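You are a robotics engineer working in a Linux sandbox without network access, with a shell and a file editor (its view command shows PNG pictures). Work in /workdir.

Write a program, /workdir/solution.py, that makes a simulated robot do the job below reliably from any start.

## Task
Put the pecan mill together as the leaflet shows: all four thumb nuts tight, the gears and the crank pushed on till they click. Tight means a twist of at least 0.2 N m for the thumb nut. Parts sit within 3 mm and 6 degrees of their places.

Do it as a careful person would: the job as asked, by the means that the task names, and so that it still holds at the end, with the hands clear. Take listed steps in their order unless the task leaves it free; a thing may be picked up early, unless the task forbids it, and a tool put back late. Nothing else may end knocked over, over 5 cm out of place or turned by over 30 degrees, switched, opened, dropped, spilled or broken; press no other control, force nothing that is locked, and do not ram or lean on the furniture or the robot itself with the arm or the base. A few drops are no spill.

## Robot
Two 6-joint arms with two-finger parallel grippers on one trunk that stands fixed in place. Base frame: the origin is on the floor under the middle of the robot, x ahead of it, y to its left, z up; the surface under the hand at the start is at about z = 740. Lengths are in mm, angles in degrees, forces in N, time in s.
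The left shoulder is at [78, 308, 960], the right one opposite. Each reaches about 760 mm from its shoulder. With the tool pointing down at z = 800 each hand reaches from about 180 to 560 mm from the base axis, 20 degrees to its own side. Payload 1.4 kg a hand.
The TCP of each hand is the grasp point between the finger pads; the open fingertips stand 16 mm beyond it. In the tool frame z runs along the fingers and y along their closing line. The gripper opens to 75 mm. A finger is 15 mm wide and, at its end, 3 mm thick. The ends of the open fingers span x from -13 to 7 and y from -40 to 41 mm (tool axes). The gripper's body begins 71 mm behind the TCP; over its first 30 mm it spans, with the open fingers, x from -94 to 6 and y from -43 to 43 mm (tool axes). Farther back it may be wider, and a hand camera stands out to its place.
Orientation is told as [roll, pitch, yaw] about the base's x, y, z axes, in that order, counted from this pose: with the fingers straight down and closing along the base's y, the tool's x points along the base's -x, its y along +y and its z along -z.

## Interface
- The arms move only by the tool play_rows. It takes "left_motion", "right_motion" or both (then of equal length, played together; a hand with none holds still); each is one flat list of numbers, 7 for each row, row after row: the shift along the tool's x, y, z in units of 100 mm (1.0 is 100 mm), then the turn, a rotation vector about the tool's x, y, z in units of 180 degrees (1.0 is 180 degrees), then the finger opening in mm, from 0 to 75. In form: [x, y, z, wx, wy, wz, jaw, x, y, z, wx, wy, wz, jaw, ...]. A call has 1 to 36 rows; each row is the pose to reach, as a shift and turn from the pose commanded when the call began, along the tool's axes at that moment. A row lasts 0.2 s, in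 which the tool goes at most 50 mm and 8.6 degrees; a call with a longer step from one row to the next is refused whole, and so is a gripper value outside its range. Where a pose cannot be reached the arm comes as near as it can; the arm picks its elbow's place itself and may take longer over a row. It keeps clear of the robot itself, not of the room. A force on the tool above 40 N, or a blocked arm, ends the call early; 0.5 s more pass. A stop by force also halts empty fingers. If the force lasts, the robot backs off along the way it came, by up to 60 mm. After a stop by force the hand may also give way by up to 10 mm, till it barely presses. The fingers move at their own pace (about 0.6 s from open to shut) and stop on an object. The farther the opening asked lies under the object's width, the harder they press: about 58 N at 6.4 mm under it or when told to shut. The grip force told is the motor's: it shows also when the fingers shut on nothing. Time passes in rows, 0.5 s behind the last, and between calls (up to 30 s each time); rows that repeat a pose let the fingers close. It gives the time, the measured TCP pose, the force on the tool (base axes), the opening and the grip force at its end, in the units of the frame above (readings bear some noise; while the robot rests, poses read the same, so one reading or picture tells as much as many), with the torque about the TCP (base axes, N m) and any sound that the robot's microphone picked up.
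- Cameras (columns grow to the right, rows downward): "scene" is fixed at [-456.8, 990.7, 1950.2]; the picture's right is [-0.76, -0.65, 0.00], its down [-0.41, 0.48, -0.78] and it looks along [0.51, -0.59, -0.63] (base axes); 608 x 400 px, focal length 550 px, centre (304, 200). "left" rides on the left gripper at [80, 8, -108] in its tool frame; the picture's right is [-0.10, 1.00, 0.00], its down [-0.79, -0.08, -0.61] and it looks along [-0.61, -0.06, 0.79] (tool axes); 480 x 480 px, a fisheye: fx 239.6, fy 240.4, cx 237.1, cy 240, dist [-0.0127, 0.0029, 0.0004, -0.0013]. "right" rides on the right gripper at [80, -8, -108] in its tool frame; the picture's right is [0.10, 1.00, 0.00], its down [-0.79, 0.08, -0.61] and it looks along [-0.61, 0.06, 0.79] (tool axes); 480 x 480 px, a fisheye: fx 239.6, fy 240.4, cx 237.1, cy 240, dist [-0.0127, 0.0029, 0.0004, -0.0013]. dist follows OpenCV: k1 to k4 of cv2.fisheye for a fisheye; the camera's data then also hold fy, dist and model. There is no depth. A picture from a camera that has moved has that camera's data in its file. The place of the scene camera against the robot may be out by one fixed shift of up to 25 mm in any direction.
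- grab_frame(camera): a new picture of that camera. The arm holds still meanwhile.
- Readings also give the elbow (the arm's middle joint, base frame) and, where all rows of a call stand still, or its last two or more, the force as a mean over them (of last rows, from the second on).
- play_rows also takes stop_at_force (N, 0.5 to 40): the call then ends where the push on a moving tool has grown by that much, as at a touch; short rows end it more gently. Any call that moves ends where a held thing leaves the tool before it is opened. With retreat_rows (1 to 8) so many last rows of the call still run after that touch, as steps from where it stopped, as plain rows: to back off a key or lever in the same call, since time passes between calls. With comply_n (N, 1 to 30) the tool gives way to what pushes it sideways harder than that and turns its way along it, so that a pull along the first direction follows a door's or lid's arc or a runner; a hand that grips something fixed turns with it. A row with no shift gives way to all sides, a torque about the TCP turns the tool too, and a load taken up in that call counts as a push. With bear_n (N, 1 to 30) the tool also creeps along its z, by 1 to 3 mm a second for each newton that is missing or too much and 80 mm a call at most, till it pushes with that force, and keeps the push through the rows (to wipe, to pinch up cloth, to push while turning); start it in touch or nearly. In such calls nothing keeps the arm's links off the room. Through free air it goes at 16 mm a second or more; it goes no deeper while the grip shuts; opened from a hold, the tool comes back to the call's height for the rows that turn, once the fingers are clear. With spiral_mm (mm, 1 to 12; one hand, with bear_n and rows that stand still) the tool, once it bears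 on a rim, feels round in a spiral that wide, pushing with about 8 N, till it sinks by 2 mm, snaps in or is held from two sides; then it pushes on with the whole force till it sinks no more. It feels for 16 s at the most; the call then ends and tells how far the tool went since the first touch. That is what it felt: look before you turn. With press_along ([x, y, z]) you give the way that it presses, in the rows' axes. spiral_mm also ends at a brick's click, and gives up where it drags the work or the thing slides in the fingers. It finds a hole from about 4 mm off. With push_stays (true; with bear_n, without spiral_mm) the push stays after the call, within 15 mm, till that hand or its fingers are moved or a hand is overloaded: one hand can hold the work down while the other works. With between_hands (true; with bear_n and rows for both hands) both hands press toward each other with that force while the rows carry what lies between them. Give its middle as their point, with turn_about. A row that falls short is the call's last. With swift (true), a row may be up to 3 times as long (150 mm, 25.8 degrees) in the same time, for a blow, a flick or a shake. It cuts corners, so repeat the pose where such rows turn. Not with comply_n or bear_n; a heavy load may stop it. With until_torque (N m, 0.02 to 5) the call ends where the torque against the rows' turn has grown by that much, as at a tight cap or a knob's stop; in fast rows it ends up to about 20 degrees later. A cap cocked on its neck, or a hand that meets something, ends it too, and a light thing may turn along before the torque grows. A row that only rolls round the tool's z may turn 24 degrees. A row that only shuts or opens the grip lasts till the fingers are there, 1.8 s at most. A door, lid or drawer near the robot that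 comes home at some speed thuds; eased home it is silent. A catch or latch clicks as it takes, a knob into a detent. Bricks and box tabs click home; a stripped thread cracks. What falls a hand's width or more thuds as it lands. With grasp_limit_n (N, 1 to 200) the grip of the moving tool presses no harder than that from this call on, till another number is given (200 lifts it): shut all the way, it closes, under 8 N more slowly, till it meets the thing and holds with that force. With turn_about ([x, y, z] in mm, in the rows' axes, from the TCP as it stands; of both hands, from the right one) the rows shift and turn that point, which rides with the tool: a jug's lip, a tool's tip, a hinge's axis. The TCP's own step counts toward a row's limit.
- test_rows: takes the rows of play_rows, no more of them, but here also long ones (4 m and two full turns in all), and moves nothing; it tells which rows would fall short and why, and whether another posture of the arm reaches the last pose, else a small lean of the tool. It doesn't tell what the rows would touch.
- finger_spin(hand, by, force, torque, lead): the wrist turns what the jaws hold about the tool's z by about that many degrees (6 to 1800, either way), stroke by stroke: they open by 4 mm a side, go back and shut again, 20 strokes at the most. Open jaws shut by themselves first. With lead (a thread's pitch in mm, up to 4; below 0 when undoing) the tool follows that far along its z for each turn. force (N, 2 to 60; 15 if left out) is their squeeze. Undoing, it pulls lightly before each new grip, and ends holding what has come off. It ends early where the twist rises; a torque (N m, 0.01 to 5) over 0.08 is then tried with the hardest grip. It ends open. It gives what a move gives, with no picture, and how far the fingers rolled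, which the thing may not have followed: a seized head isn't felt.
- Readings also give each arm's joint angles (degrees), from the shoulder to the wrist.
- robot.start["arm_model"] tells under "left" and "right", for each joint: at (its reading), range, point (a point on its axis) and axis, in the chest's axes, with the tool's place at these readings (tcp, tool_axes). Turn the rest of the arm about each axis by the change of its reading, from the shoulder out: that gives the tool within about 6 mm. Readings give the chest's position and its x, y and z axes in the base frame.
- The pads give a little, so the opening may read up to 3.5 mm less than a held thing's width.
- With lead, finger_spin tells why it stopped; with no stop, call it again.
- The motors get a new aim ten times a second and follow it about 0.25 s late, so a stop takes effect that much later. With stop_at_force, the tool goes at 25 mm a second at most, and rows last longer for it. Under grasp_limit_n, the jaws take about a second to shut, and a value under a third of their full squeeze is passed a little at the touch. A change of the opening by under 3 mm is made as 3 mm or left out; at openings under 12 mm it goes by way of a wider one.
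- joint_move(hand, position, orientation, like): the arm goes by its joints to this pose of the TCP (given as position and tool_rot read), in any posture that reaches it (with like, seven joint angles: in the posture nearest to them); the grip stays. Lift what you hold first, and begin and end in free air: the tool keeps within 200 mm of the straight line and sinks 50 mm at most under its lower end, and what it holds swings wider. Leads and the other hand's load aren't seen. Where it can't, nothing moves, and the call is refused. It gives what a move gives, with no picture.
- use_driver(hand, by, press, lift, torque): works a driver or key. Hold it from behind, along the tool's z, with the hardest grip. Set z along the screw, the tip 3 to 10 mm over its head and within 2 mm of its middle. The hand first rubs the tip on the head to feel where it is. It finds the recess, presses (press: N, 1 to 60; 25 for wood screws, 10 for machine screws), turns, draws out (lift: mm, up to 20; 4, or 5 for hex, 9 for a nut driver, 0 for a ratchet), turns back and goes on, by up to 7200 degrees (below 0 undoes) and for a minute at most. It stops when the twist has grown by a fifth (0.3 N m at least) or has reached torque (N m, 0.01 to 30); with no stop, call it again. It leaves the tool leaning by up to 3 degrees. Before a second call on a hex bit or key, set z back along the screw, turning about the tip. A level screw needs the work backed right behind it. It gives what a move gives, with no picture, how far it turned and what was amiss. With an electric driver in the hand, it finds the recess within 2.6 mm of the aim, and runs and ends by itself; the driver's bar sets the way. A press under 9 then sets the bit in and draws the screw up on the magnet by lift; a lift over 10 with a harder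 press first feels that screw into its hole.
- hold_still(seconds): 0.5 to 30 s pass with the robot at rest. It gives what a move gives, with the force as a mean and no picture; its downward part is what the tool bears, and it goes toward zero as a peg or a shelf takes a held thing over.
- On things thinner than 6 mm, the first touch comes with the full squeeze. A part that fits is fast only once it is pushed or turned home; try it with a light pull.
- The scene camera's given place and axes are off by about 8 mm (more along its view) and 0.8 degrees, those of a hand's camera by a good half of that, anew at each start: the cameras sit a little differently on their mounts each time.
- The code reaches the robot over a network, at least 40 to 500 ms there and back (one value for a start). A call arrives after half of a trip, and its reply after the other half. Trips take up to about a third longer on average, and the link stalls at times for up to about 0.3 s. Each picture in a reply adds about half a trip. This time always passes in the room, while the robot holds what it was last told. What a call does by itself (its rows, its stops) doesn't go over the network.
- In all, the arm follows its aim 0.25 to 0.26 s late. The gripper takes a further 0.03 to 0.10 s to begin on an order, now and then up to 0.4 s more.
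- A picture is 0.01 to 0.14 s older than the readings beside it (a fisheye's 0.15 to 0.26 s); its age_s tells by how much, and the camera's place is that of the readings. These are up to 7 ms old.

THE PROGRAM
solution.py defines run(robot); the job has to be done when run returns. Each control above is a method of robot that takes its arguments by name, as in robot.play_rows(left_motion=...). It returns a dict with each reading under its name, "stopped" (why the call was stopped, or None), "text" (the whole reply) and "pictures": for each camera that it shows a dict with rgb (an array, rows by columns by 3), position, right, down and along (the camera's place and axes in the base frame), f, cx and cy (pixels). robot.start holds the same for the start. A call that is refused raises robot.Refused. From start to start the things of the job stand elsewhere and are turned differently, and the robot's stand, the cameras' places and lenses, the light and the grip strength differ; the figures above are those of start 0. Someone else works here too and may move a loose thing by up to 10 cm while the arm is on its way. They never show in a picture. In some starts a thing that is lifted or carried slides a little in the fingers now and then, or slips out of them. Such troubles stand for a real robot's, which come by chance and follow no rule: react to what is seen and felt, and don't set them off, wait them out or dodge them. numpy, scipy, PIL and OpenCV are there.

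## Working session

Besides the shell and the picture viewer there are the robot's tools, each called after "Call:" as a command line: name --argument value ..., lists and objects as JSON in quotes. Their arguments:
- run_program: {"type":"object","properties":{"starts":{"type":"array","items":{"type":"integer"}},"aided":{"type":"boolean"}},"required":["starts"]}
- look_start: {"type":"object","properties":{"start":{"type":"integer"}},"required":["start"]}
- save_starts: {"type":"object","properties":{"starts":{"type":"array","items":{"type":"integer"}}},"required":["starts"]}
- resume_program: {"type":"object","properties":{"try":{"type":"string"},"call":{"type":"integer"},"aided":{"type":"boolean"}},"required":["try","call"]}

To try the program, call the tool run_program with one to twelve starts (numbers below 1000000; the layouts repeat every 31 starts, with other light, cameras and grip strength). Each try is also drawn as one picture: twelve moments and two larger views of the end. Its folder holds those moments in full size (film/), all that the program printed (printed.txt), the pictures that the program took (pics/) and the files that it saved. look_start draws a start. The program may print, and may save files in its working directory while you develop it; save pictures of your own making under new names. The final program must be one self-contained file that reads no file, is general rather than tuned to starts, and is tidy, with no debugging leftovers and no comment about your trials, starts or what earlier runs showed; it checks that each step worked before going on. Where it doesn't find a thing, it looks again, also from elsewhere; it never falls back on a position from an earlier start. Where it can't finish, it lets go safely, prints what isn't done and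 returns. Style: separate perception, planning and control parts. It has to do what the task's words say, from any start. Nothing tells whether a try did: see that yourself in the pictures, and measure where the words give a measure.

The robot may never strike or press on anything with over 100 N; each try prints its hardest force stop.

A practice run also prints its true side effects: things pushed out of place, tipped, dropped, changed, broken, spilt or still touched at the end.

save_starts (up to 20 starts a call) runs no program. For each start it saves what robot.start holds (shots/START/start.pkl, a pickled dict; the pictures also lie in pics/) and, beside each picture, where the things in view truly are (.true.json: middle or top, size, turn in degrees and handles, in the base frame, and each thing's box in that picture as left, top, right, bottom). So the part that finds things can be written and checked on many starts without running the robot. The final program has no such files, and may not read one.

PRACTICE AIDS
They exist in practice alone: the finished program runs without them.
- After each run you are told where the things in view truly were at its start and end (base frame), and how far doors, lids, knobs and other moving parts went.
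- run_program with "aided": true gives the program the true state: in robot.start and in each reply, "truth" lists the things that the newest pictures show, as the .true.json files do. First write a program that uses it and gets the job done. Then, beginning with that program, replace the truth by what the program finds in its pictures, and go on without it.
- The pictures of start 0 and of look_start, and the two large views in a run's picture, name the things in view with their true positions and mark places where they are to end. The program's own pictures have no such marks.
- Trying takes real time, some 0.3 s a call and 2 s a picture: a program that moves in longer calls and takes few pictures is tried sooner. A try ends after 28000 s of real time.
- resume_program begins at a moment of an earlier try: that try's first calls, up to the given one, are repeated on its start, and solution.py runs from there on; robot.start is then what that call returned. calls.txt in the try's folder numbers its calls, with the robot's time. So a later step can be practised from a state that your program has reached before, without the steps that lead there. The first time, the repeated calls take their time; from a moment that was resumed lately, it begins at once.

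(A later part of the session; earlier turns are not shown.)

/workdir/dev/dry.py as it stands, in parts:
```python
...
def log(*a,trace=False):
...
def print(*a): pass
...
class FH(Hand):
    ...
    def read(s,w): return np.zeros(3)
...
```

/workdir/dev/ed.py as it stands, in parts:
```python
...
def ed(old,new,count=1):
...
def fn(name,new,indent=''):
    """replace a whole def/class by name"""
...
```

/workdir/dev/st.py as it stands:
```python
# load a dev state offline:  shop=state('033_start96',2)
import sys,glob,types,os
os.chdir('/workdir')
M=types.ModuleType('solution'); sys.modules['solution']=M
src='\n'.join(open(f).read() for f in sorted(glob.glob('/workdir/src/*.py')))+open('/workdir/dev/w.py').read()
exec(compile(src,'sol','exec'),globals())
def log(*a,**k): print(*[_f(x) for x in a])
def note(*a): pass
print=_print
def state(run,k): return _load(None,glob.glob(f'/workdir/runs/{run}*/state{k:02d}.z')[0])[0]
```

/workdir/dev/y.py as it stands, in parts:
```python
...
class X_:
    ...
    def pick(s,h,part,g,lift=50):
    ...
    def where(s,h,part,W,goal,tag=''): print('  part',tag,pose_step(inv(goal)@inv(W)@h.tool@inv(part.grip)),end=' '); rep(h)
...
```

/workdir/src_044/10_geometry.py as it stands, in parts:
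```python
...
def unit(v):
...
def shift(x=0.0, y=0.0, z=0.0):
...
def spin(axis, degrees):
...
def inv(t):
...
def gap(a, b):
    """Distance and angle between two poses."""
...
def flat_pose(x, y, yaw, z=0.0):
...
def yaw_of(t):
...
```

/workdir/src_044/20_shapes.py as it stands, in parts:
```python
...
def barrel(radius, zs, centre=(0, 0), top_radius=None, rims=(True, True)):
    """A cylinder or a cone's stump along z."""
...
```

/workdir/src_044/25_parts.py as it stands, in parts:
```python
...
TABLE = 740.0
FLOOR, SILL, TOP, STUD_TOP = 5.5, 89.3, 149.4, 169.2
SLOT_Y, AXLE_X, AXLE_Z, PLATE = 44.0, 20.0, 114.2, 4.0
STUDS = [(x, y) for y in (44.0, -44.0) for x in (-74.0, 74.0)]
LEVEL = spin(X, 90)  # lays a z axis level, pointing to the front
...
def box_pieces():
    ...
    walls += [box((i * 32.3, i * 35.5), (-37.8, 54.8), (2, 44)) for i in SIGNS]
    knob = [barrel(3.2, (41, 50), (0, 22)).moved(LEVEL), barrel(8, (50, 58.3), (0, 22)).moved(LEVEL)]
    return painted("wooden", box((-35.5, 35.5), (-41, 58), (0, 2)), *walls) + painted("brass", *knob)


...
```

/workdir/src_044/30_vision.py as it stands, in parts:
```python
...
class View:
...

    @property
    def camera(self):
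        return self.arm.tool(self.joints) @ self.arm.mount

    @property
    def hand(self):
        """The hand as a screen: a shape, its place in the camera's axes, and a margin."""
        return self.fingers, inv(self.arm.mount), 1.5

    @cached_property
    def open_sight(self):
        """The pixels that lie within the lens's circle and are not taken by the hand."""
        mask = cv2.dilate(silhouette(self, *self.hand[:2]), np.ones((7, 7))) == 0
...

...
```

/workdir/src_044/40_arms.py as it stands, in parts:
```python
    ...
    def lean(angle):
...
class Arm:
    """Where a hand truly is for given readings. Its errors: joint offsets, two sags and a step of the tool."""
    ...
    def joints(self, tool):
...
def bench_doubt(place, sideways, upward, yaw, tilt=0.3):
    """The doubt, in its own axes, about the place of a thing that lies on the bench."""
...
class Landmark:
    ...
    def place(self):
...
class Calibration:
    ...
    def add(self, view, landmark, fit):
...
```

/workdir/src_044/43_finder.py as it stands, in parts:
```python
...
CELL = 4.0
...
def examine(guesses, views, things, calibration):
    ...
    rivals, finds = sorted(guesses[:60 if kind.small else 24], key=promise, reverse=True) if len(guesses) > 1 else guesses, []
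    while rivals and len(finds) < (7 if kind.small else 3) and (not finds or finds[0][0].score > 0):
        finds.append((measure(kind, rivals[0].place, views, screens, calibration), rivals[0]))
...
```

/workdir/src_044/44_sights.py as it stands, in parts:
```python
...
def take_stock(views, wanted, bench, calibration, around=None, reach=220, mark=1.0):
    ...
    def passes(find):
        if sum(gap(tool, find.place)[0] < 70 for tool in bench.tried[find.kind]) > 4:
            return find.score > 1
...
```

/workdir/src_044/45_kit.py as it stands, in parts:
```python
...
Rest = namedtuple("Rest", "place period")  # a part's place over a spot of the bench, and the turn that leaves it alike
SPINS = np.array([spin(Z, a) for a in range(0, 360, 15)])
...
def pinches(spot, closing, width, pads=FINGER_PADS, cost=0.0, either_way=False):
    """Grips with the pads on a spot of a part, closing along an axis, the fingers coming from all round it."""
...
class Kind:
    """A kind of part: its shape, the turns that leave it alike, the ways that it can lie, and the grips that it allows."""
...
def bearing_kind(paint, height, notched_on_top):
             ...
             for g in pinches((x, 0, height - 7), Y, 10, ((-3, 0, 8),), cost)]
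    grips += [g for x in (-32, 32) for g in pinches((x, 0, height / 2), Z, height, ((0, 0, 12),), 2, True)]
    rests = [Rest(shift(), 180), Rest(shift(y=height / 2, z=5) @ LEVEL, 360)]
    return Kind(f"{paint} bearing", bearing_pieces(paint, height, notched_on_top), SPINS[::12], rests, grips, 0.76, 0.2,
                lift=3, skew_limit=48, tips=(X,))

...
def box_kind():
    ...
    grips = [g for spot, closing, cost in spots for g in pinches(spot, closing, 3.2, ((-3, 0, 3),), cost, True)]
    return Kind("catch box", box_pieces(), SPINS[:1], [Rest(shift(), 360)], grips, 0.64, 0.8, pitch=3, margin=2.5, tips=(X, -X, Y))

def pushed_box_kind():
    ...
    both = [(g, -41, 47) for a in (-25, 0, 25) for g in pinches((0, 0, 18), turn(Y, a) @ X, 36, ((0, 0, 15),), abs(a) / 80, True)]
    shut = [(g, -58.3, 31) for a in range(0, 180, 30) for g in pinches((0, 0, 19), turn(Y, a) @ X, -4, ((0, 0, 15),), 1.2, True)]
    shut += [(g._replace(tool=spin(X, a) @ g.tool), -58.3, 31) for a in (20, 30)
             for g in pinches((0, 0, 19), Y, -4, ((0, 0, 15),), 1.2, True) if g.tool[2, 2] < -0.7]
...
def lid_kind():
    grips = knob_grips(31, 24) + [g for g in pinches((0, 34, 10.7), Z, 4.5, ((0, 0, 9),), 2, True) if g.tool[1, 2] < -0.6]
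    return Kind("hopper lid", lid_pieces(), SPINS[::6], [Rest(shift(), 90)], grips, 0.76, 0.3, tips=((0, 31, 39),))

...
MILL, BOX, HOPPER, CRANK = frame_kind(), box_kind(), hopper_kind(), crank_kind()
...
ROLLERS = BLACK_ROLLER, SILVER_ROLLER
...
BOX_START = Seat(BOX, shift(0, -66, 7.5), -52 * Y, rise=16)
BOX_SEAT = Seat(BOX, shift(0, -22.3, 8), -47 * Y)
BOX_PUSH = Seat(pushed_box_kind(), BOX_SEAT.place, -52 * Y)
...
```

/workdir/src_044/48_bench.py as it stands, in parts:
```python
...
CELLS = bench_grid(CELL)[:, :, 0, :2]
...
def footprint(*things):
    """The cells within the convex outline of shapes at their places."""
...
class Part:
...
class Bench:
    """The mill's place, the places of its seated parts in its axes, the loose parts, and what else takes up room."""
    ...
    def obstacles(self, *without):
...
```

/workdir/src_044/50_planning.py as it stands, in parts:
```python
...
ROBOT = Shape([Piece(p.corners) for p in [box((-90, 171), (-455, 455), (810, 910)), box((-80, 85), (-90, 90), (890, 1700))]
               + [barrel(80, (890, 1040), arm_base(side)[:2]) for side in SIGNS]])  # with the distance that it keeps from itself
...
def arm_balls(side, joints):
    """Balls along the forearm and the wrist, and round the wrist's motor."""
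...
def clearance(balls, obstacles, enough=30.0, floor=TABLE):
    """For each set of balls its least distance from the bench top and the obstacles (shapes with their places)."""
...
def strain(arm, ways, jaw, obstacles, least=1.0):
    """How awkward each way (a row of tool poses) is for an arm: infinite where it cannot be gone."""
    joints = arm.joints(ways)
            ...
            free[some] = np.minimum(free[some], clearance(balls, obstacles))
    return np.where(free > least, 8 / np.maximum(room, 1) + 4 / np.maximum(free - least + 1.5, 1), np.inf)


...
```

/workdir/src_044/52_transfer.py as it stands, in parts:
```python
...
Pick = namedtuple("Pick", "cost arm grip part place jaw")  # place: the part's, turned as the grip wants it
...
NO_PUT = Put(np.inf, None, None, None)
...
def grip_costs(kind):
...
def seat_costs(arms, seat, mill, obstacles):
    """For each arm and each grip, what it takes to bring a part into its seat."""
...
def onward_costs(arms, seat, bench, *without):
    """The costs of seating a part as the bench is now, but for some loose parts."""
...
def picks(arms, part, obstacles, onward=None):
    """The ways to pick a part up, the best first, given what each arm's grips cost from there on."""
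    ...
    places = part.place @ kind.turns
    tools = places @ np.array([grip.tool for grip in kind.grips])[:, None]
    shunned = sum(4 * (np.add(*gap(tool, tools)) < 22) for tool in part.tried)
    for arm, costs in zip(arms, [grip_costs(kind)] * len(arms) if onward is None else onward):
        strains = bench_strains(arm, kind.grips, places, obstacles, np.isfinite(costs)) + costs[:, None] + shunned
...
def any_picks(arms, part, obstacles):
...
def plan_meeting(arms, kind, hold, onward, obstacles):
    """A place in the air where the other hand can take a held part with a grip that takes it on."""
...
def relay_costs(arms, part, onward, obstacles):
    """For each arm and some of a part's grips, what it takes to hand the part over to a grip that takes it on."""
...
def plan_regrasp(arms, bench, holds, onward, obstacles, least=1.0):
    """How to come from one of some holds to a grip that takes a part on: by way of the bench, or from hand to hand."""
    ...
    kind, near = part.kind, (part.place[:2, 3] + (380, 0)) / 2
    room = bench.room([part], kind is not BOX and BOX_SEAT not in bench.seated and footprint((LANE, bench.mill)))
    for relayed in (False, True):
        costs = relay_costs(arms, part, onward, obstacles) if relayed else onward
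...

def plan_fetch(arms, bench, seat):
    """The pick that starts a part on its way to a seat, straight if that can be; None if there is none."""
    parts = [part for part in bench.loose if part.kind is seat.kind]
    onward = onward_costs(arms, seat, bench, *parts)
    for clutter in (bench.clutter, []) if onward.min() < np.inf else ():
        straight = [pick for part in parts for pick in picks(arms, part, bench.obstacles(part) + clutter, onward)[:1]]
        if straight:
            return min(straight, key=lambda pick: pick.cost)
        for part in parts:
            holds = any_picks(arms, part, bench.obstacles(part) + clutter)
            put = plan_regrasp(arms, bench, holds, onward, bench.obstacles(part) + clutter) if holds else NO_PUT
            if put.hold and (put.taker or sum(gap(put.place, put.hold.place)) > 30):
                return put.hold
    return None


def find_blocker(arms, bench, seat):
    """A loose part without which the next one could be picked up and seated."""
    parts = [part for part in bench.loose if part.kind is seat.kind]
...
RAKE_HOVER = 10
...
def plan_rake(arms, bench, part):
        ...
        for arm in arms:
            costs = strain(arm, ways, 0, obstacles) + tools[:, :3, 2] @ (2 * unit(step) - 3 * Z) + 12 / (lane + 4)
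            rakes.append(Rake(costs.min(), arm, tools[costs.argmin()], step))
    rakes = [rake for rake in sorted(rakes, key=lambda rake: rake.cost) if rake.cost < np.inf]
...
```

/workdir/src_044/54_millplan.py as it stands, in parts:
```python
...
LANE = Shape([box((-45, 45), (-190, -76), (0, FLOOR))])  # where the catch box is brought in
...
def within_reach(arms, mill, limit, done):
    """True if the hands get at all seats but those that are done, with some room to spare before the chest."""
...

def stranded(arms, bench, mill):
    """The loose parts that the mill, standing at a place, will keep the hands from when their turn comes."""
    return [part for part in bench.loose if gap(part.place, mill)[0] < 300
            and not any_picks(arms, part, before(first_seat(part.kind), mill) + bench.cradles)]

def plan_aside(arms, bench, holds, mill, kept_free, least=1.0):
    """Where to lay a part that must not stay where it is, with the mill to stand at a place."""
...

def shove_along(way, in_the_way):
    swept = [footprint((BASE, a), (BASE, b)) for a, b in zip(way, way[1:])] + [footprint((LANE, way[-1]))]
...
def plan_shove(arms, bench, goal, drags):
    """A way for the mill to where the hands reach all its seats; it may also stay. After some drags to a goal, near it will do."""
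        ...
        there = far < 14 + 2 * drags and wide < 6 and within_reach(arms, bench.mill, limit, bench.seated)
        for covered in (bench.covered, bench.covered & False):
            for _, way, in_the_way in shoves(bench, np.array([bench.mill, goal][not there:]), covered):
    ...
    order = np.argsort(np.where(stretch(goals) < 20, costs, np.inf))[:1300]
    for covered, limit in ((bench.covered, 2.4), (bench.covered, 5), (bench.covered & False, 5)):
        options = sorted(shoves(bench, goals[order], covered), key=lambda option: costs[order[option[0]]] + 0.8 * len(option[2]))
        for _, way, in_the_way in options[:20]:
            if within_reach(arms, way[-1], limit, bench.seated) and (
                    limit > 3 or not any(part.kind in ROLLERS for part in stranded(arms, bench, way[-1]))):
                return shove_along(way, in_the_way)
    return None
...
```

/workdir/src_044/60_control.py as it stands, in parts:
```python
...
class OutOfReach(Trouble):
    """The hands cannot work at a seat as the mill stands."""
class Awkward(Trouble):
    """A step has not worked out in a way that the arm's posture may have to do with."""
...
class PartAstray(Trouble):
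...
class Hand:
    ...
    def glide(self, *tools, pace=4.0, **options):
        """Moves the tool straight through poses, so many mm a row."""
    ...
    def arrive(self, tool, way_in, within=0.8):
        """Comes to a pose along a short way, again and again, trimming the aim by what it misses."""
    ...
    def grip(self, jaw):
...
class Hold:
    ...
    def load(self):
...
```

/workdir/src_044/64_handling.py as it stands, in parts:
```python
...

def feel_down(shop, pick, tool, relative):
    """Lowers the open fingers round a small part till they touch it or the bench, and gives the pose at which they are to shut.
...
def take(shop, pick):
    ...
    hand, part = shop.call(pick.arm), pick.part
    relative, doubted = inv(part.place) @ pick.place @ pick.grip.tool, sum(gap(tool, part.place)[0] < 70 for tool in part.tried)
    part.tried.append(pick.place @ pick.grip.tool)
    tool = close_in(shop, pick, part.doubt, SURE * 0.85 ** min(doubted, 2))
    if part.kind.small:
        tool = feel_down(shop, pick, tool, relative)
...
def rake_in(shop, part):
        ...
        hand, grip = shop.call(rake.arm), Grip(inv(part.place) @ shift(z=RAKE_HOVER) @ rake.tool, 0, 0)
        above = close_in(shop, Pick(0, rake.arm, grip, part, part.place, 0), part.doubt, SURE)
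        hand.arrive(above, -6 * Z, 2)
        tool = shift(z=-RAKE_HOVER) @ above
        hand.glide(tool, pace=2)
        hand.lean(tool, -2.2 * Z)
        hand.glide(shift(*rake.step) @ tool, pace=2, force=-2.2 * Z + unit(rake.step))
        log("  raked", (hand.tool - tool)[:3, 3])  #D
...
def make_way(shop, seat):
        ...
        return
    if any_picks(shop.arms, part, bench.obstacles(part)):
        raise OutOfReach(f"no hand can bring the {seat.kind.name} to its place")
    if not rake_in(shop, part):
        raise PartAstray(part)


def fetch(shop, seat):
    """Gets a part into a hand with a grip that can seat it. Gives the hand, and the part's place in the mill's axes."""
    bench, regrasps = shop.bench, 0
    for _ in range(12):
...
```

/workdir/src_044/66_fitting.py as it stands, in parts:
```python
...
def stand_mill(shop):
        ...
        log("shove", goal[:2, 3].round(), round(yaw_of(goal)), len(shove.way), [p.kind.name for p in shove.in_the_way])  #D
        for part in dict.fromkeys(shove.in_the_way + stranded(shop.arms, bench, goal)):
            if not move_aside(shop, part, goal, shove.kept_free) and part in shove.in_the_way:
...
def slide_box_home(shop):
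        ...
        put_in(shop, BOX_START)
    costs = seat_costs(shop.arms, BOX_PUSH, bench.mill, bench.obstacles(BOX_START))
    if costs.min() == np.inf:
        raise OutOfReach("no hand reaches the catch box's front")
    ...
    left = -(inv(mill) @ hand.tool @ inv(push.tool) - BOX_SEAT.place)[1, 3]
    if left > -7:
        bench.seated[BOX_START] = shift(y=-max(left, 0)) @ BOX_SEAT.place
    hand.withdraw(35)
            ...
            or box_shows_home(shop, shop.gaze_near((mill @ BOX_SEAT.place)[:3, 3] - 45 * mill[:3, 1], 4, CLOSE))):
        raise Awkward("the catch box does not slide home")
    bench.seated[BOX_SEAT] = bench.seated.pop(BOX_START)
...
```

View /workdir/v/a.jpg

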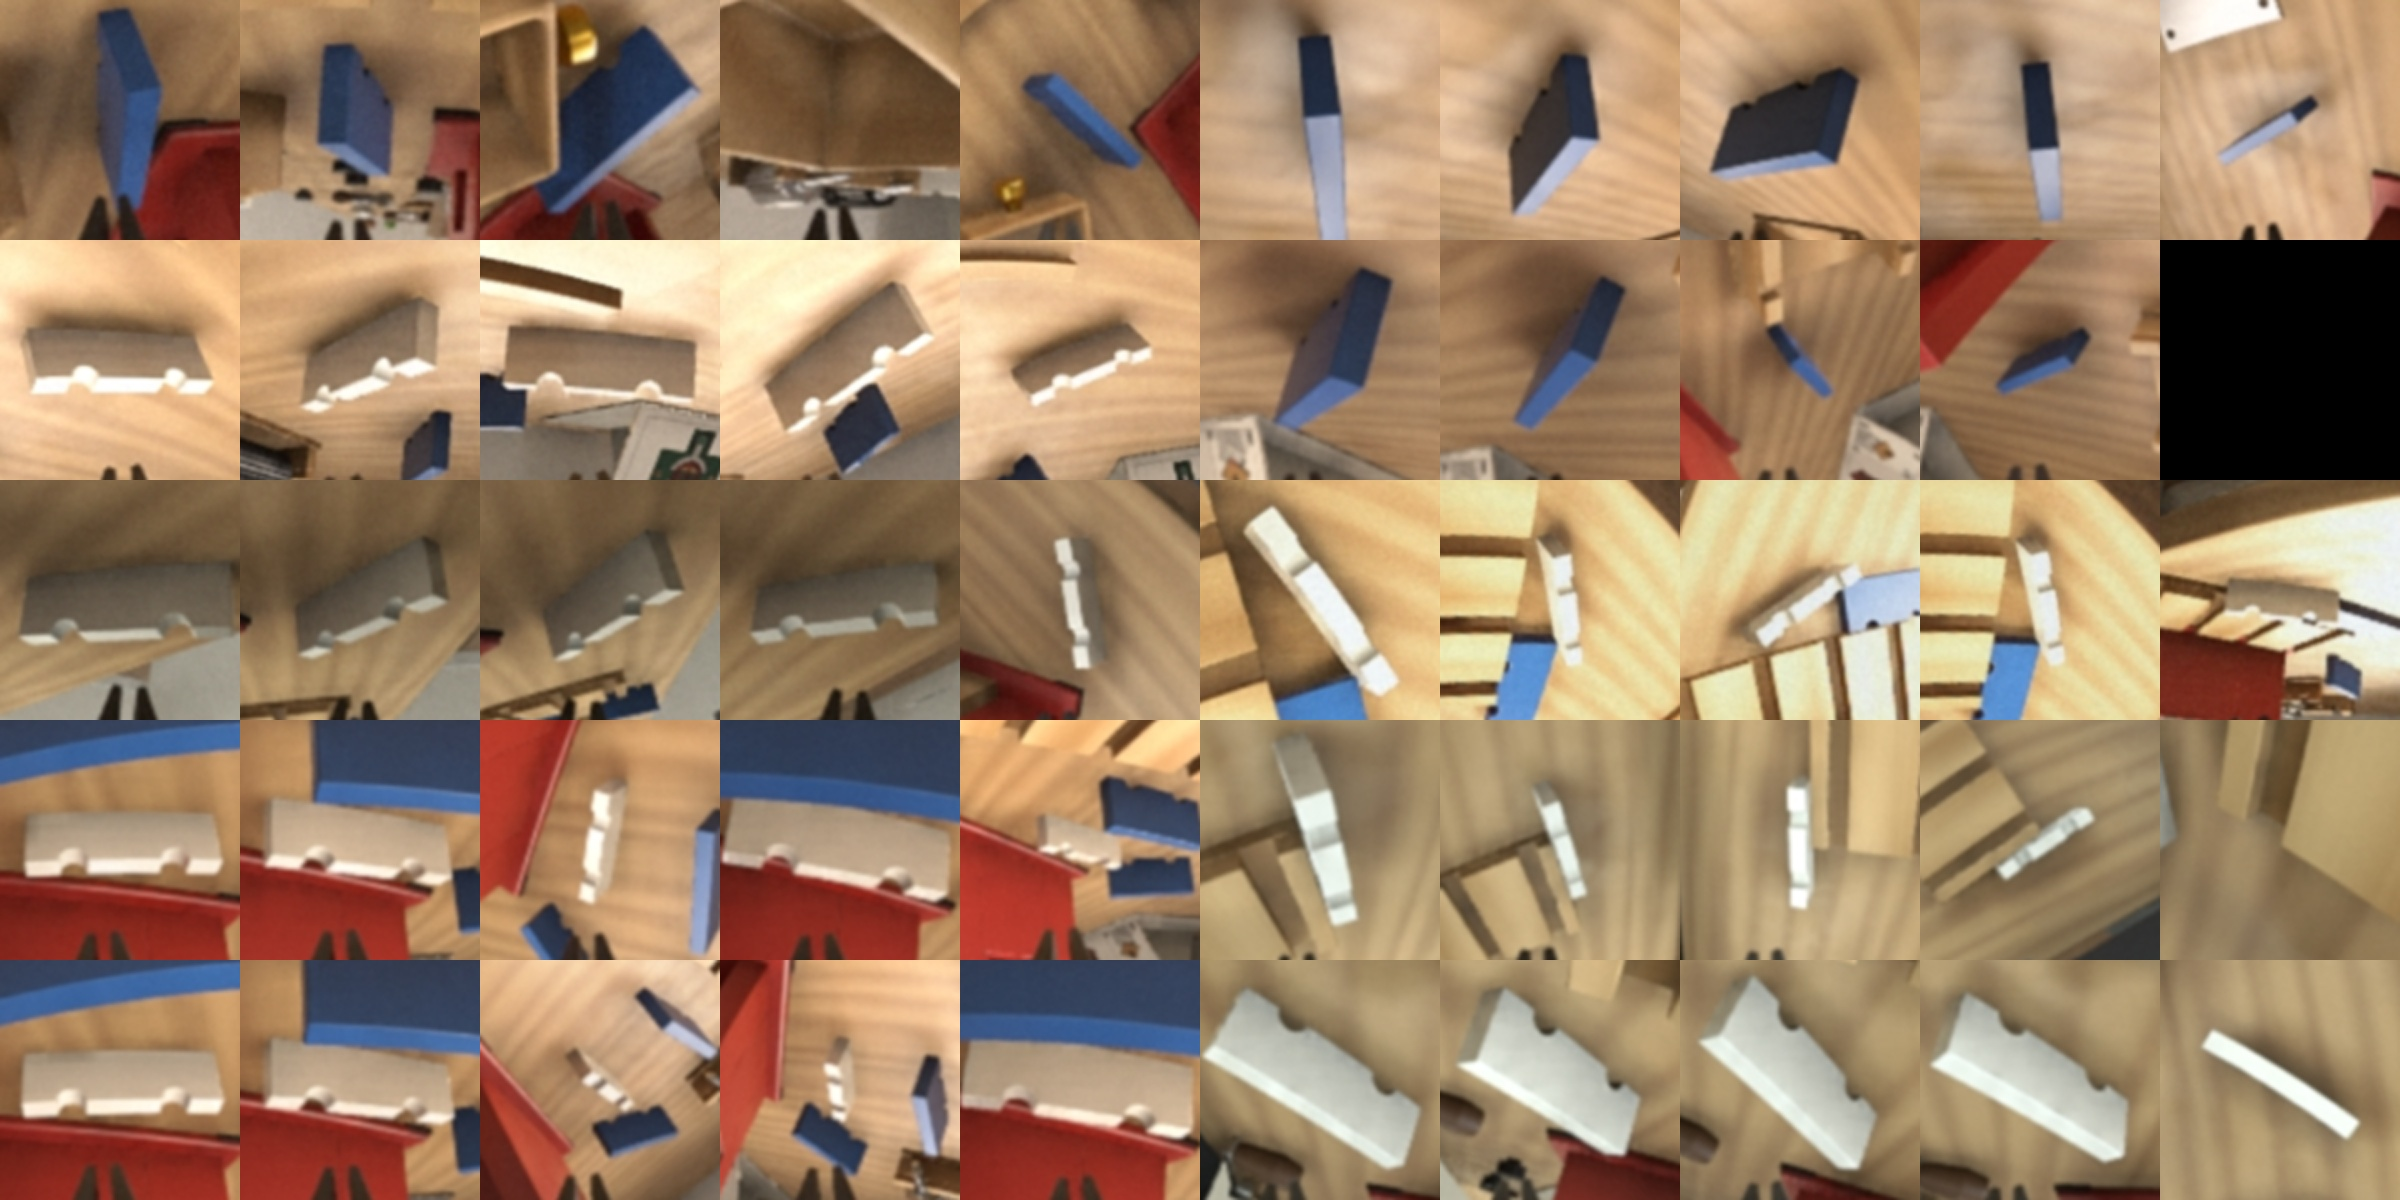

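```bash
cd /workdir; cat > /tmp/e.py <<'E'
exec(open('/workdir/dev/ed.py').read())
# bearings and the box upside down
ed('''    grips += [g for x in (-32, 32) for g in pinches((x, 0, height / 2), Z, height, ((0, 0, 12),), 2, True)]
''','''    grips += [g for x in (-32, 32) for g in pinches((x, 0, height / 2), Z, height, ((0, 0, 12),), 2, True)]
    grips += [g for x in (-32, 0, 32) for g in pinches((x, 0, 7), Y, 10, ((-3, 0, 8),), 2.5) if g.tool[2, 2] > 0.6]
''')
ed('lift=3, skew_limit=48, tips=(X,))','lift=3, skew_limit=48, tips=(X, Z))')
ed('''    return Kind("catch box", box_pieces(), SPINS[:1], [Rest(shift(), 360)], grips, 0.64, 0.8, pitch=3, margin=2.5, tips=(X, -X, Y))''',
'''    grips += [g for g in pinches((0, -54, 22), X, 16, ((0, 0, 7),), 4, True) if g.tool[2, 2] > 0.4]
    return Kind("catch box", box_pieces(), SPINS[:1], [Rest(shift(), 360)], grips, 0.64, 0.8, pitch=3, margin=2.5, tips=(X, -X, Y, Z))''')
ed('tips=((0, 31, 39),))','tips=((0, 31, 39), Z))')
ed('len(finds) < (7 if kind.small else 3) and','len(finds) < (7 if kind.small else 3 + len(kind.tumbles) // 2) and')
# the arm's links
ed('''    return np.where(free > least, 8 / np.maximum(room, 1) + 4 / np.maximum(free - least + 1.5, 1), np.inf)
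''','''    costs, clear = np.full(len(ways), np.inf), free > least
    if clear.any():
        spare = clearance(arm_balls(arm.side, joints[clear, 0]), obstacles[1:], floor=0)  # the links' places are known but roughly
        costs[clear] = 8 / np.maximum(room[clear], 1) + 4 / (free[clear] - least + 1.5) + (30 - spare) ** 2 / 200
    return costs
''')
ed('''    """How awkward each way (a row of tool poses) is for an arm: infinite where it cannot be gone."""''',
'''    """How awkward each way (a row of tool poses) is for an arm: infinite where it cannot be gone. The first obstacle is the robot."""''')
# strikes
ed('''    @property
    def doubt(self):
        return bench_doubt(self.place, 6, self.kind.lift, 4)
''','''    @property
    def doubt(self):
        return bench_doubt(self.place, 6, self.kind.lift, 4)

    @property
    def strikes(self):
        return sum(gap(tool, self.place)[0] < 70 for tool in self.tried)

    def shunned(self, tools):
        """What some tool poses cost for being like those that have been tried."""
        return sum(4 * (np.add(*gap(tool, tools)) < 22) for tool in self.tried)
''')
ed('''    tools = places @ np.array([grip.tool for grip in kind.grips])[:, None]
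    shunned = sum(4 * (np.add(*gap(tool, tools)) < 22) for tool in part.tried)
''','''    shunned = part.shunned(places @ np.array([grip.tool for grip in kind.grips])[:, None])
''')
ed('''        if sum(gap(tool, find.place)[0] < 70 for tool in bench.tried[find.kind]) > 4:''','''        if Part(find.kind, find.place, bench.tried[find.kind]).strikes > 4:''')
ed('''    room = bench.room([part], kind is not BOX and BOX_SEAT not in bench.seated and footprint((LANE, bench.mill)))
''','''    kept_free = footprint((LANE, bench.mill)) & (kind is not BOX and BOX_SEAT not in bench.seated)
    room = bench.room([part], np.any([kept_free] + [np.linalg.norm(CELLS - tool[:2, 3], axis=-1) < 25 for tool in part.tried], axis=0))
''')
fn('plan_fetch','''def plan_fetch(arms, bench, seat):
    """The pick that starts a part on its way to a seat, straight if that can be and has not failed; None if there is none."""
    parts = [part for part in bench.loose if part.kind is seat.kind]
    onward = onward_costs(arms, seat, bench, *parts)
    for clutter in (bench.clutter, []) if onward.min() < np.inf else ():
        straight = min((pick for part in parts for pick in picks(arms, part, bench.obstacles(part) + clutter, onward)[:1]),
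                       key=lambda pick: pick.cost, default=None)
        if straight and (straight.part.strikes < 2 or straight.cost < 6):
            return straight
        for part in parts:
            holds = any_picks(arms, part, bench.obstacles(part) + clutter)
            put = plan_regrasp(arms, bench, holds, onward, bench.obstacles(part) + clutter) if holds else NO_PUT
            if put.hold and (put.taker or sum(gap(put.place, put.hold.place)) > 30):
                return put.hold
        if straight:
            return straight
    return None
''')
ed('''            costs = strain(arm, ways, 0, obstacles) + tools[:, :3, 2] @ (2 * unit(step) - 3 * Z) + 12 / (lane + 4)
''','''            costs = strain(arm, ways, 0, obstacles) + tools[:, :3, 2] @ (2 * unit(step) - 3 * Z) + 12 / (lane + 4) + part.shunned(tools)
''')
ed('''    relative, doubted = inv(part.place) @ pick.place @ pick.grip.tool, sum(gap(tool, part.place)[0] < 70 for tool in part.tried)
    part.tried.append(pick.place @ pick.grip.tool)
    tool = close_in(shop, pick, part.doubt, SURE * 0.85 ** min(doubted, 2))
''','''    relative = inv(part.place) @ pick.place @ pick.grip.tool
    tool = venture(shop, pick)
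''')
ed('''def feel_down(shop, pick, tool, relative):''','''def venture(shop, pick):
    """Closes in on a lying part and notes the attempt. A poorer match will do for one that has been looked for again."""
    part, sure = pick.part, SURE * 0.85 ** min(pick.part.strikes, 2)
    part.tried.append(pick.place @ pick.grip.tool)
    return close_in(shop, pick, part.doubt, sure)


def feel_down(shop, pick, tool, relative):''')
ed('''        above = close_in(shop, Pick(0, rake.arm, grip, part, part.place, 0), part.doubt, SURE)
        hand.arrive(above, -6 * Z, 2)
        tool = shift(z=-RAKE_HOVER) @ above
        hand.glide(tool, pace=2)
        hand.lean(tool, -2.2 * Z)
''','''        above = venture(shop, Pick(0, rake.arm, grip, part, part.place, 0))
        hand.arrive(above, -6 * Z, 2)
        hand.glide(shift(z=-RAKE_HOVER - 8) @ above, pace=1.5, force=-1.2 * Z)
        tool = shift(z=(hand.tool - above)[2, 3]) @ above
        log("  rake down", round((hand.tool - above)[2, 3] + RAKE_HOVER, 1))  #D
        hand.lean(tool, -2.2 * Z)
''')
ed('''    if any_picks(shop.arms, part, bench.obstacles(part)):
        raise OutOfReach(f"no hand can bring the {seat.kind.name} to its place")
    if not rake_in(shop, part):
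        raise PartAstray(part)
''','''    if any_picks(shop.arms, part, bench.obstacles(part)):
        raise OutOfReach(f"no hand can bring the {seat.kind.name} to its place")
    if part.strikes > 3 and part in hemmed_in(shop.arms, bench):
        part.tried.clear()
        raise OutOfReach(f"the mill keeps the hands from the {seat.kind.name}")
    if not rake_in(shop, part):
        part.tried.append(part.place)
        raise PartAstray(part)
''')
# the mill's place
ed('''def plan_aside(arms''','''def hemmed_in(arms, bench):
    """The loose parts that the hands would reach, but for the mill."""
    return [part for part in bench.loose if gap(part.place, bench.mill)[0] < 300
            and not any_picks(arms, part, bench.obstacles(*bench.loose)) and any_picks(arms, part, [(ROBOT, np.eye(4))] + bench.cradles)]


def plan_aside(arms''')
ed('''def shove_along(''','''def coverings(covered):
    """The cells that do not look bare: all of them, those in large patches, which cannot be mere glare, and none."""
    _, labels, patches, _ = cv2.connectedComponentsWithStats(np.uint8(covered))
    return covered, covered & (patches[labels, cv2.CC_STAT_AREA] * CELL ** 2 > 2000), covered & False


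def shove_along(''')
ed('''        for covered in (bench.covered, bench.covered & False):''','''        for covered in coverings(bench.covered):''')
ed('''    for covered, limit in ((bench.covered, 2.4), (bench.covered, 5), (bench.covered & False, 5)):
''','''    every, large, none = coverings(bench.covered)
    awkward = hemmed_in(arms, bench) + [part for part in bench.loose if part.kind in ROLLERS]
    for covered, limit, wary in ((every, 2.4, True), (large, 2.4, True), (large, 5, True), (large, 5, False), (none, 5, False)):
''')
ed('''            if within_reach(arms, way[-1], limit, bench.seated) and (
                    limit > 3 or not any(part.kind in ROLLERS for part in stranded(arms, bench, way[-1]))):
''','''            if within_reach(arms, way[-1], limit, bench.seated) and not (wary and stranded(arms, bench, way[-1], awkward)):
''')
ed('''def stranded(arms, bench, mill):
    """The loose parts that the mill, standing at a place, will keep the hands from when their turn comes."""
    return [part for part in bench.loose if''','''def stranded(arms, bench, mill, parts):
    """Those of some loose parts that the mill, standing at a place, will keep the hands from when their turn comes."""
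    return [part for part in parts if''')
ed('stranded(shop.arms, bench, goal))','stranded(shop.arms, bench, goal, bench.loose))')
# the box's push
ed('''    costs = seat_costs(shop.arms, BOX_PUSH, bench.mill, bench.obstacles(BOX_START))
''','''    costs = onward_costs(shop.arms, BOX_PUSH, bench, BOX_START)
''')
ed('''    if left > -7:
        bench.seated[BOX_START]''','''    if push.width < 0 and left < -12:  # the shut fingers have slid off the knob, onto the box's front
        left += KNOB_OUT
    if left > -7:
        bench.seated[BOX_START]''')
ed('''        raise Awkward("the catch box does not slide home")''','''        bench.spurned.append((hand.arm, push))
        raise Awkward("the catch box does not slide home")''')
ed('''FLOOR, SILL, TOP, STUD_TOP = 5.5, 89.3, 149.4, 169.2
''','''FLOOR, SILL, TOP, STUD_TOP = 5.5, 89.3, 149.4, 169.2
KNOB_OUT = 17.3  # how far the catch box's knob stands out
''')
ed('barrel(8, (50, 58.3), (0, 22))','barrel(8, (50, 41 + KNOB_OUT), (0, 22))')
ed('shut = [(g, -58.3, 31) for','shut = [(g, -41 - KNOB_OUT, 31) for')
ed('spin(X, a) @ g.tool), -58.3, 31)','spin(X, a) @ g.tool), -41 - KNOB_OUT, 31)')
E
python3 /tmp/e.py; grep -n "stranded\|rake_in" dev/*.py | head; cat dev/dry.py; grep -h -B2 "pushed -[0-9][0-9]" runs/04[0-4]*/log.txt | grep -E "push" | cut -c1-100
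```

```text
dev/p4.py:11:    for p in stranded(arms,b,goal): out+=aside(p,s.kept_free,'strand')
dev/p4.py:18:    for p in stranded(arms,b,goal): out+=aside(p,footprint((LANE,goal)),'strand2')
# kinematic dry run of the real control flow with perfect perception:  dry.py [n...]
exec(open('/workdir/dev/st.py').read())
import pickle
K={k.name:k for k in KIT}; OUT=[]; RNG=np.random.default_rng(int(os.environ.get('SEED',0)))
def log(*a,trace=False):
    if a[0] in('take','lay','hand over','rake','shove','drag','put back','TROUBLE','insert','FAILED'): OUT.append(' '.join(_f(x) for x in a[:5 if a[0] in('shove','take') else 3 if a[0] in ('lay','rake') else 2]).replace('.0',''))
    if a[0]=='  braces' and a[1]==0: OUT.append('NOBRACE')
def print(*a): pass
class L:
    heard=''; clicked=False
class FH(Hand):
    def __init__(s,name,arm): s.name,s.side,s.jaw,s.hold,s.arm=name,SIDES[name],OPEN,None,arm; s.aim=s.goal=s.j=PARK.copy(); s.trim=np.zeros(6); s.bumps=[]; s.lookouts=[]; s.adrift=False; s.w=OPEN; s.stop=6
    joints=property(lambda s:s.j); width=property(lambda s:s.w)
    def read(s,w): return np.zeros(3)
    def play(s,aims,jaw=None):
        s.j=s.aim=np.clip(s.goal,LIMITS[:,0],LIMITS[:,1])
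        if jaw is not None: s.jaw=float(np.ravel(jaw)[-1]); s.w=s.jaw or s.stop
    def look(s): return types.SimpleNamespace(arm=s.arm)
def sight_part(view,kind,place,things,doubt): return place,1.3
_seize=seize
def seize(hand,pick,tool): hand.stop=pick.grip.width; m=_seize(hand,pick,tool); return m+np.r_[RNG.normal(0,1.2,3),0,RNG.normal(0,1),0]
def feel_down(shop,pick,tool,rel): return tool
def check_hold(hand,view): return False
def look_from_aside(*a): pass
def confirm(*a): pass
def look_at_seat(shop,view,seat,wanted): return shop.bench.mill,pose_step(inv(wanted)@shop.bench.seated[seat])
Shop.look_at_mill=lambda s,h,v,a=3,b=1: s.bench.mill@(flat_pose(*RNG.normal(0,2.5,2),RNG.normal(0,1.5)) if a==8 else shift(*RNG.normal(0,1.5,3)))
Insertion.feel_in=lambda s:(s.move_to(0),True)[1]; Insertion.is_captive=lambda s:True
def press_against(shop,ins,brace):
    h=shop.other(ins.hand)
    if brace is not None: grasp_mill(shop,h,brace,BRACE_JAW); h.release(BRACE_JAW)
    shop.link.clicked=True
_put=put_in
def put_in(shop,seat): shop.link.clicked=False; _put(shop,seat)
Strokes.run_down=lambda s:setattr(s,'turned',6.5); Strokes.tighten=lambda s:True
_rake=plan_rake; PEND=[]
def plan_rake(arms,b,part):
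    r=_rake(arms,b,part)
    if r: PEND.append((part.kind,shift(*.8*r.step)@part.place))
    return r
_pb=put_back
def put_back(shop,hand): PEND.append((hand.hold.kind,hand.hold.part.place)); _pb(shop,hand)
_rec=recover
def recover(shop,c):
    t=c[-1]
    if isinstance(t,PartAstray): PEND.append((t.part.kind,t.part.place))
    _rec(shop,c)
def _search(s,spots,views=None):
    while PEND:
        k,p=PEND.pop()
        if k in s.lacking(): s.bench.add(k,p)
Shop.search=_search
def true_seat(*a): return ''
def one(n):
    A,M,P,B=pickle.load(open(f'/workdir/data/full{n}.pkl','rb')); arms=[Arm(s,a[0]) for s,a in zip((1,-1),A)]
    for a,(mo,e) in zip(arms,A): a.errors=e
    b=Bench(M)
    for k,pl in P: b.add(K[k],pl)
    b.chart(B>.5); OUT.clear(); PEND.clear()
    for k,c in b.lacking().items():
        OUT.append(f'LACK {k.name}')
    s=object.__new__(Shop); s.link=L(); s.hands=[FH(nm,a) for nm,a in zip(SIDES,arms)]; s.arms=arms; s.bench=b; s.chance=np.random.default_rng(0)
    s.calibration=types.SimpleNamespace(doubt=lambda v,p:0); t=time.process_time(); fails=0
    for name,step,*args in list(steps())[1:]:
        if step in(put_in,screw_down) and args[0] not in b.seated and args[0].kind in s.lacking() and not any(p.kind is args[0].kind for p in b.loose): b.seated[args[0]]=args[0].place; continue
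        try: attempt(s,step,*args)
        except Trouble as e:
            log('FAILED',name); fails+=1; break
        except Exception: OUT.append('CRASH '+traceback.format_exc()[-400:]); fails+=1; break
    open(f'/workdir/data/dry{n}.txt','w').write('\n'.join(OUT)); c=lambda w:sum(o.startswith(w) for o in OUT)
    _print(n,'FAIL'*fails,f"take {c('take')} meet {c('hand over')} drag {c('drag')} rake {c('rake')} t{time.process_time()-t:.0f}",[o[8:60] if o[0]=='T' else o for o in OUT if o.startswith(('TROUBLE','FAILED','CRASH','NOBRACE','LACK'))][:6],flush=True)
if __name__=='__main__':
    import multiprocessing as mp
    with mp.Pool(int(os.environ.get('J',2))) as p: p.map(one,[int(a) for a in sys.argv[1:]] or range(62,93),1)
  581   pushed -38.7 [-1.4 -42.1 0.1 0.1 0.7 0.4]
  644   pushed -20.2
  682   pushed -20.6
```

```bash
cd /workdir; export OMP_NUM_THREADS=1; T="catch3 white1 blue 1 hoppe1" timeout 500 python3 dev/tumb.py "catch" "bearing" "lid"; cat > /tmp/a.py <<'E'
exec(open('/workdir/dev/pics.py').read())
import time, multiprocessing as mp
def one(run):
  shop=state(run,1); b=shop.bench; t=time.process_time()
  h=hemmed_in(shop.arms,b); s=plan_shove(shop.arms,b,None,0)
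  g=s.way[-1]
  print(run,[p.kind.name for p in h],g[:2,3],round(yaw_of(g)),[p.kind.name for p in s.in_the_way],[p.kind.name for p in stranded(shop.arms,b,g,b.loose)],'covered',(coverings(b.covered)[1]&s.kept_free).sum(),round(time.process_time()-t),open(f'runs/{run}/log.txt').read().split('shove')[1].split('\n')[0],flush=True)
with mp.Pool(2) as p: p.map(one,[f'044_start{n}' for n in range(155,167)],1)
E
timeout 400 python3 /tmp/a.py
```

```text
blue bearing 1 [-0. -0.  1.] [('ok:thi', 3), ('ok:thi', 2), ('ok:thi', 3), ('ok:thi', 3)]
hopper lid 1 [-0. -0.  1.] [('FAIL no good grip o:rrrrrrrrrrrr', 41), ('FAIL no good grip o:rrrrrrrrrrrr', 38), ('FAIL the right hand:rrrrrrrrrr', 25), ('FAIL no good grip o:rrrrrrrrrrrr', 29)]
catch box 3 [-0. -0.  1.] [('FAIL no hand can br:tltl', 14), ('FAIL no hand can br:rrrtl', 14), ('FAIL no hand can br:tl', 9), ('FAIL no hand can br:rrrrrrtl', 18)]
white bearing 1 [-0. -0.  1.] [('ok:thi', 2), ('ok:thi', 2), ('ok:thi', 2), ('ok:thi', 2)]
044_start155 ['thumb nut'] [ 390. -125.] -150 ['thumb nut', 'black gear'] ['black gear'] covered 0 13  [465.0 -25.0] -120 7 []
044_start156 [] [ 435. -125.] 150 ['white bearing', 'black gear', 'hopper', 'crank', 'finger guard'] ['black gear', 'crank', 'finger guard'] covered 0 14  [450.0 250.0] 0 25 [catch box white bearing]
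044_start157 [] [360. 100.] 15 [] ['crank', 'white bearing'] covered 0 11  [360.0 100.0] 15 9 []
044_start158 [] [465.  25.] -60 ['crank', 'blue bearing', 'thumb nut'] [] covered 0 13  [465.0 25.0] -60 5 [crank blue bearing thumb nut]
044_start160 [] [375. 100.] 165 ['catch box'] [] covered 0 10  [375.0 100.0] 165 9 [catch box]
044_start159 [] [375.   0.] -180 ['white bearing', 'blue bearing'] ['white bearing'] covered 0 12  [375.0 0.0] -180 10 [white bearing blue bearing]
044_start162 [] [435. 175.] -180 ['blue bearing', 'catch box'] ['thumb nut'] covered 19 8  [435.0 175.0] -180 7 [blue bearing catch box]
044_start161 [] [495. -75.] -105 ['brass gear', 'black gear'] ['brass gear', 'black gear'] covered 283 17  [495.0 -75.0] -105 19 [brass gear black gear]
044_start164 [] [450. 200.] 0 ['catch box', 'white bearing', 'white bearing'] ['thumb nut', 'catch box'] covered 0 9  [450.0 200.0] 0 11 [catch box white bearing white bearing]
044_start165 [] [420. 200.] 45 ['thumb nut'] ['thumb nut'] covered 0 10  [420.0 200.0] 45 9 [thumb nut]
044_start166 [] [420.  25.] -135 ['white bearing', 'white bearing'] ['white bearing'] covered 0 13  [420.0 25.0] -135 13 [white bearing white bearing]
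044_start163 [] [465. 250.] 15 ['catch box', 'blue bearing', 'brass gear', 'black gear', 'thumb nut'] ['black gear', 'silver roller', 'thumb nut'] covered 0 103  [495.0 75.0] -75 10 [crank brass gear]
```

```bash
cd /workdir; export OMP_NUM_THREADS=1; cat > /tmp/a.py <<'E'
exec(open('/workdir/dev/pics.py').read())
shop=state('044_start163',1); b=shop.bench
print(b.mill[:2,3],yaw_of(b.mill),[(p.kind.name,p.place[:2,3].round()) for p in b.loose if p.kind in ROLLERS])
_w=within_reach; _s=stranded; _sh=shoves
def within_reach(arms,m,l,d):
    r=_w(arms,m,l,d); print('  ',m[:2,3],round(yaw_of(m)),l,r,end=''); return r
def stranded(*a):
    r=_s(*a); print(' S',[p.kind.name[:3] for p in r],end=''); return r
def shoves(bench,goals,covered):
    r=list(_sh(bench,goals,covered)); print('\nLEVEL',covered.sum(),len(r)); return r
plan_shove(shop.arms,b,None,0)
E
timeout 300 python3 /tmp/a.py > /tmp/a.out &
cat > /tmp/b.py <<'E'
exec(open('/workdir/dev/st.py').read())
import pickle
A,M,P,B=pickle.load(open('/workdir/data/full70.pkl','rb')); arms=[Arm(s,a[0]) for s,a in zip((1,-1),A)]
b=Bench(flat_pose(405,-100,-15,TABLE))
kn=[g for g in BOX.grips if g.width==16]; print(len(kn),[(g.tool[:3,2].round(1),g.tool[:3,0].round(1)) for g in kn])
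p=Part(BOX,flat_pose(420,200,0,TABLE)@BOX.tumbles[3].place)
on=onward_costs(arms,BOX_START,b); print(np.isfinite(on).sum(axis=1), [(BOX.grips[k].tool[:3,3].round(),BOX.grips[k].tool[:3,2].round(1)) for k in np.argsort(on.min(axis=0))[:4]])
H=any_picks(arms,p,b.obstacles()); print(len(H),[(h.arm.side,round(h.cost,1)) for h in H])
for h in H[:8]: print(plan_meeting(arms,BOX,h,on,b.obstacles()).cost,end=' ')
r=relay_costs(arms,p,on,b.obstacles()); print(np.isfinite(r).sum(axis=1))
allon=np.tile(grip_costs(BOX),(2,1))
for h in H[:8]: print(plan_meeting(arms,BOX,h,allon,b.obstacles()).cost,end=' ')
E
timeout 300 python3 /tmp/b.py; wait; cat /tmp/a.out
```

```text
8 [(array([0. , 0.9, 0.5]), array([ 0. , -0.5,  0.9])), (array([0., 0., 1.]), array([0., 1., 0.])), (array([0. , 0.2, 1. ]), array([ 0. ,  1. , -0.2])), (array([0. , 0.3, 0.9]), array([ 0. ,  0.9, -0.3])), (array([0. , 0.5, 0.9]), array([ 0. ,  0.9, -0.5])), (array([0. , 0.6, 0.8]), array([ 0. ,  0.8, -0.6])), (array([0. , 0.8, 0.6]), array([ 0. ,  0.6, -0.8])), (array([0. , 0.9, 0.5]), array([ 0. ,  0.5, -0.9]))]
[0 5] [(array([-20., -39.,  37.]), array([ 0.2,  0. , -1. ])), (array([ 13., -39.,  35.]), array([ 0.6,  0. , -0.8])), (array([ 13., -39.,  35.]), array([ 0.8,  0. , -0.6])), (array([-20., -39.,  38.]), array([ 0.,  0., -1.]))]
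3 [(1, np.float64(5.0)), (1, np.float64(5.0)), (1, np.float64(5.2))]
inf inf inf [0 0]
7.682090897612189 7.784188094814995 7.7548069346469815 [653.7 116.2] -80.04936047861541 [('black roller', array([704., 362.])), ('silver roller', array([711., 296.]))]

LEVEL 11099 10
   [495. 200.] 0 2.4 False   [495. 200.] -15 2.4 False   [495. 200.] 15 2.4 False   [495. 200.] 45 2.4 False   [495. 225.] 0 2.4 False   [495. 200.] 30 2.4 False   [495. 225.] -135 2.4 False   [495. 225.] -15 2.4 False   [495. 225.] 15 2.4 False   [495. 225.] -30 2.4 False
LEVEL 10534 18
   [495. 200.] -105 2.4 False   [495. 225.] -105 2.4 False   [495. 250.] -90 2.4 False   [495. 200.] 0 2.4 False   [495. 200.] -15 2.4 False   [465. 250.] 15 2.4 True S ['sil']   [495. 200.] 15 2.4 False   [495. 200.] 45 2.4 False   [495. 225.] 0 2.4 False   [495. 200.] 30 2.4 False   [495. 225.] -135 2.4 False   [495. 225.] -15 2.4 False   [495. 225.] 15 2.4 False   [495. 225.] -30 2.4 False   [465. 250.] 30 2.4 False   [465. 250.] 45 2.4 False   [495. 225.] 45 2.4 False   [495. 225.] 30 2.4 False
LEVEL 10534 18
   [495. 200.] -105 5 False   [495. 225.] -105 5 False   [495. 250.] -90 5 False   [495. 200.] 0 5 False   [495. 200.] -15 5 False   [465. 250.] 15 5 True S ['sil']   [495. 200.] 15 5 False   [495. 200.] 45 5 False   [495. 225.] 0 5 False   [495. 200.] 30 5 False   [495. 225.] -135 5 False   [495. 225.] -15 5 False   [495. 225.] 15 5 False   [495. 225.] -30 5 False   [465. 250.] 30 5 True S ['sil']   [465. 250.] 45 5 False   [495. 225.] 45 5 False   [495. 225.] 30 5 False
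LEVEL 10534 18
   [495. 200.] -105 5 False   [495. 225.] -105 5 False   [495. 250.] -90 5 False   [495. 200.] 0 5 False   [495. 200.] -15 5 False   [465. 250.] 15 5 True
```

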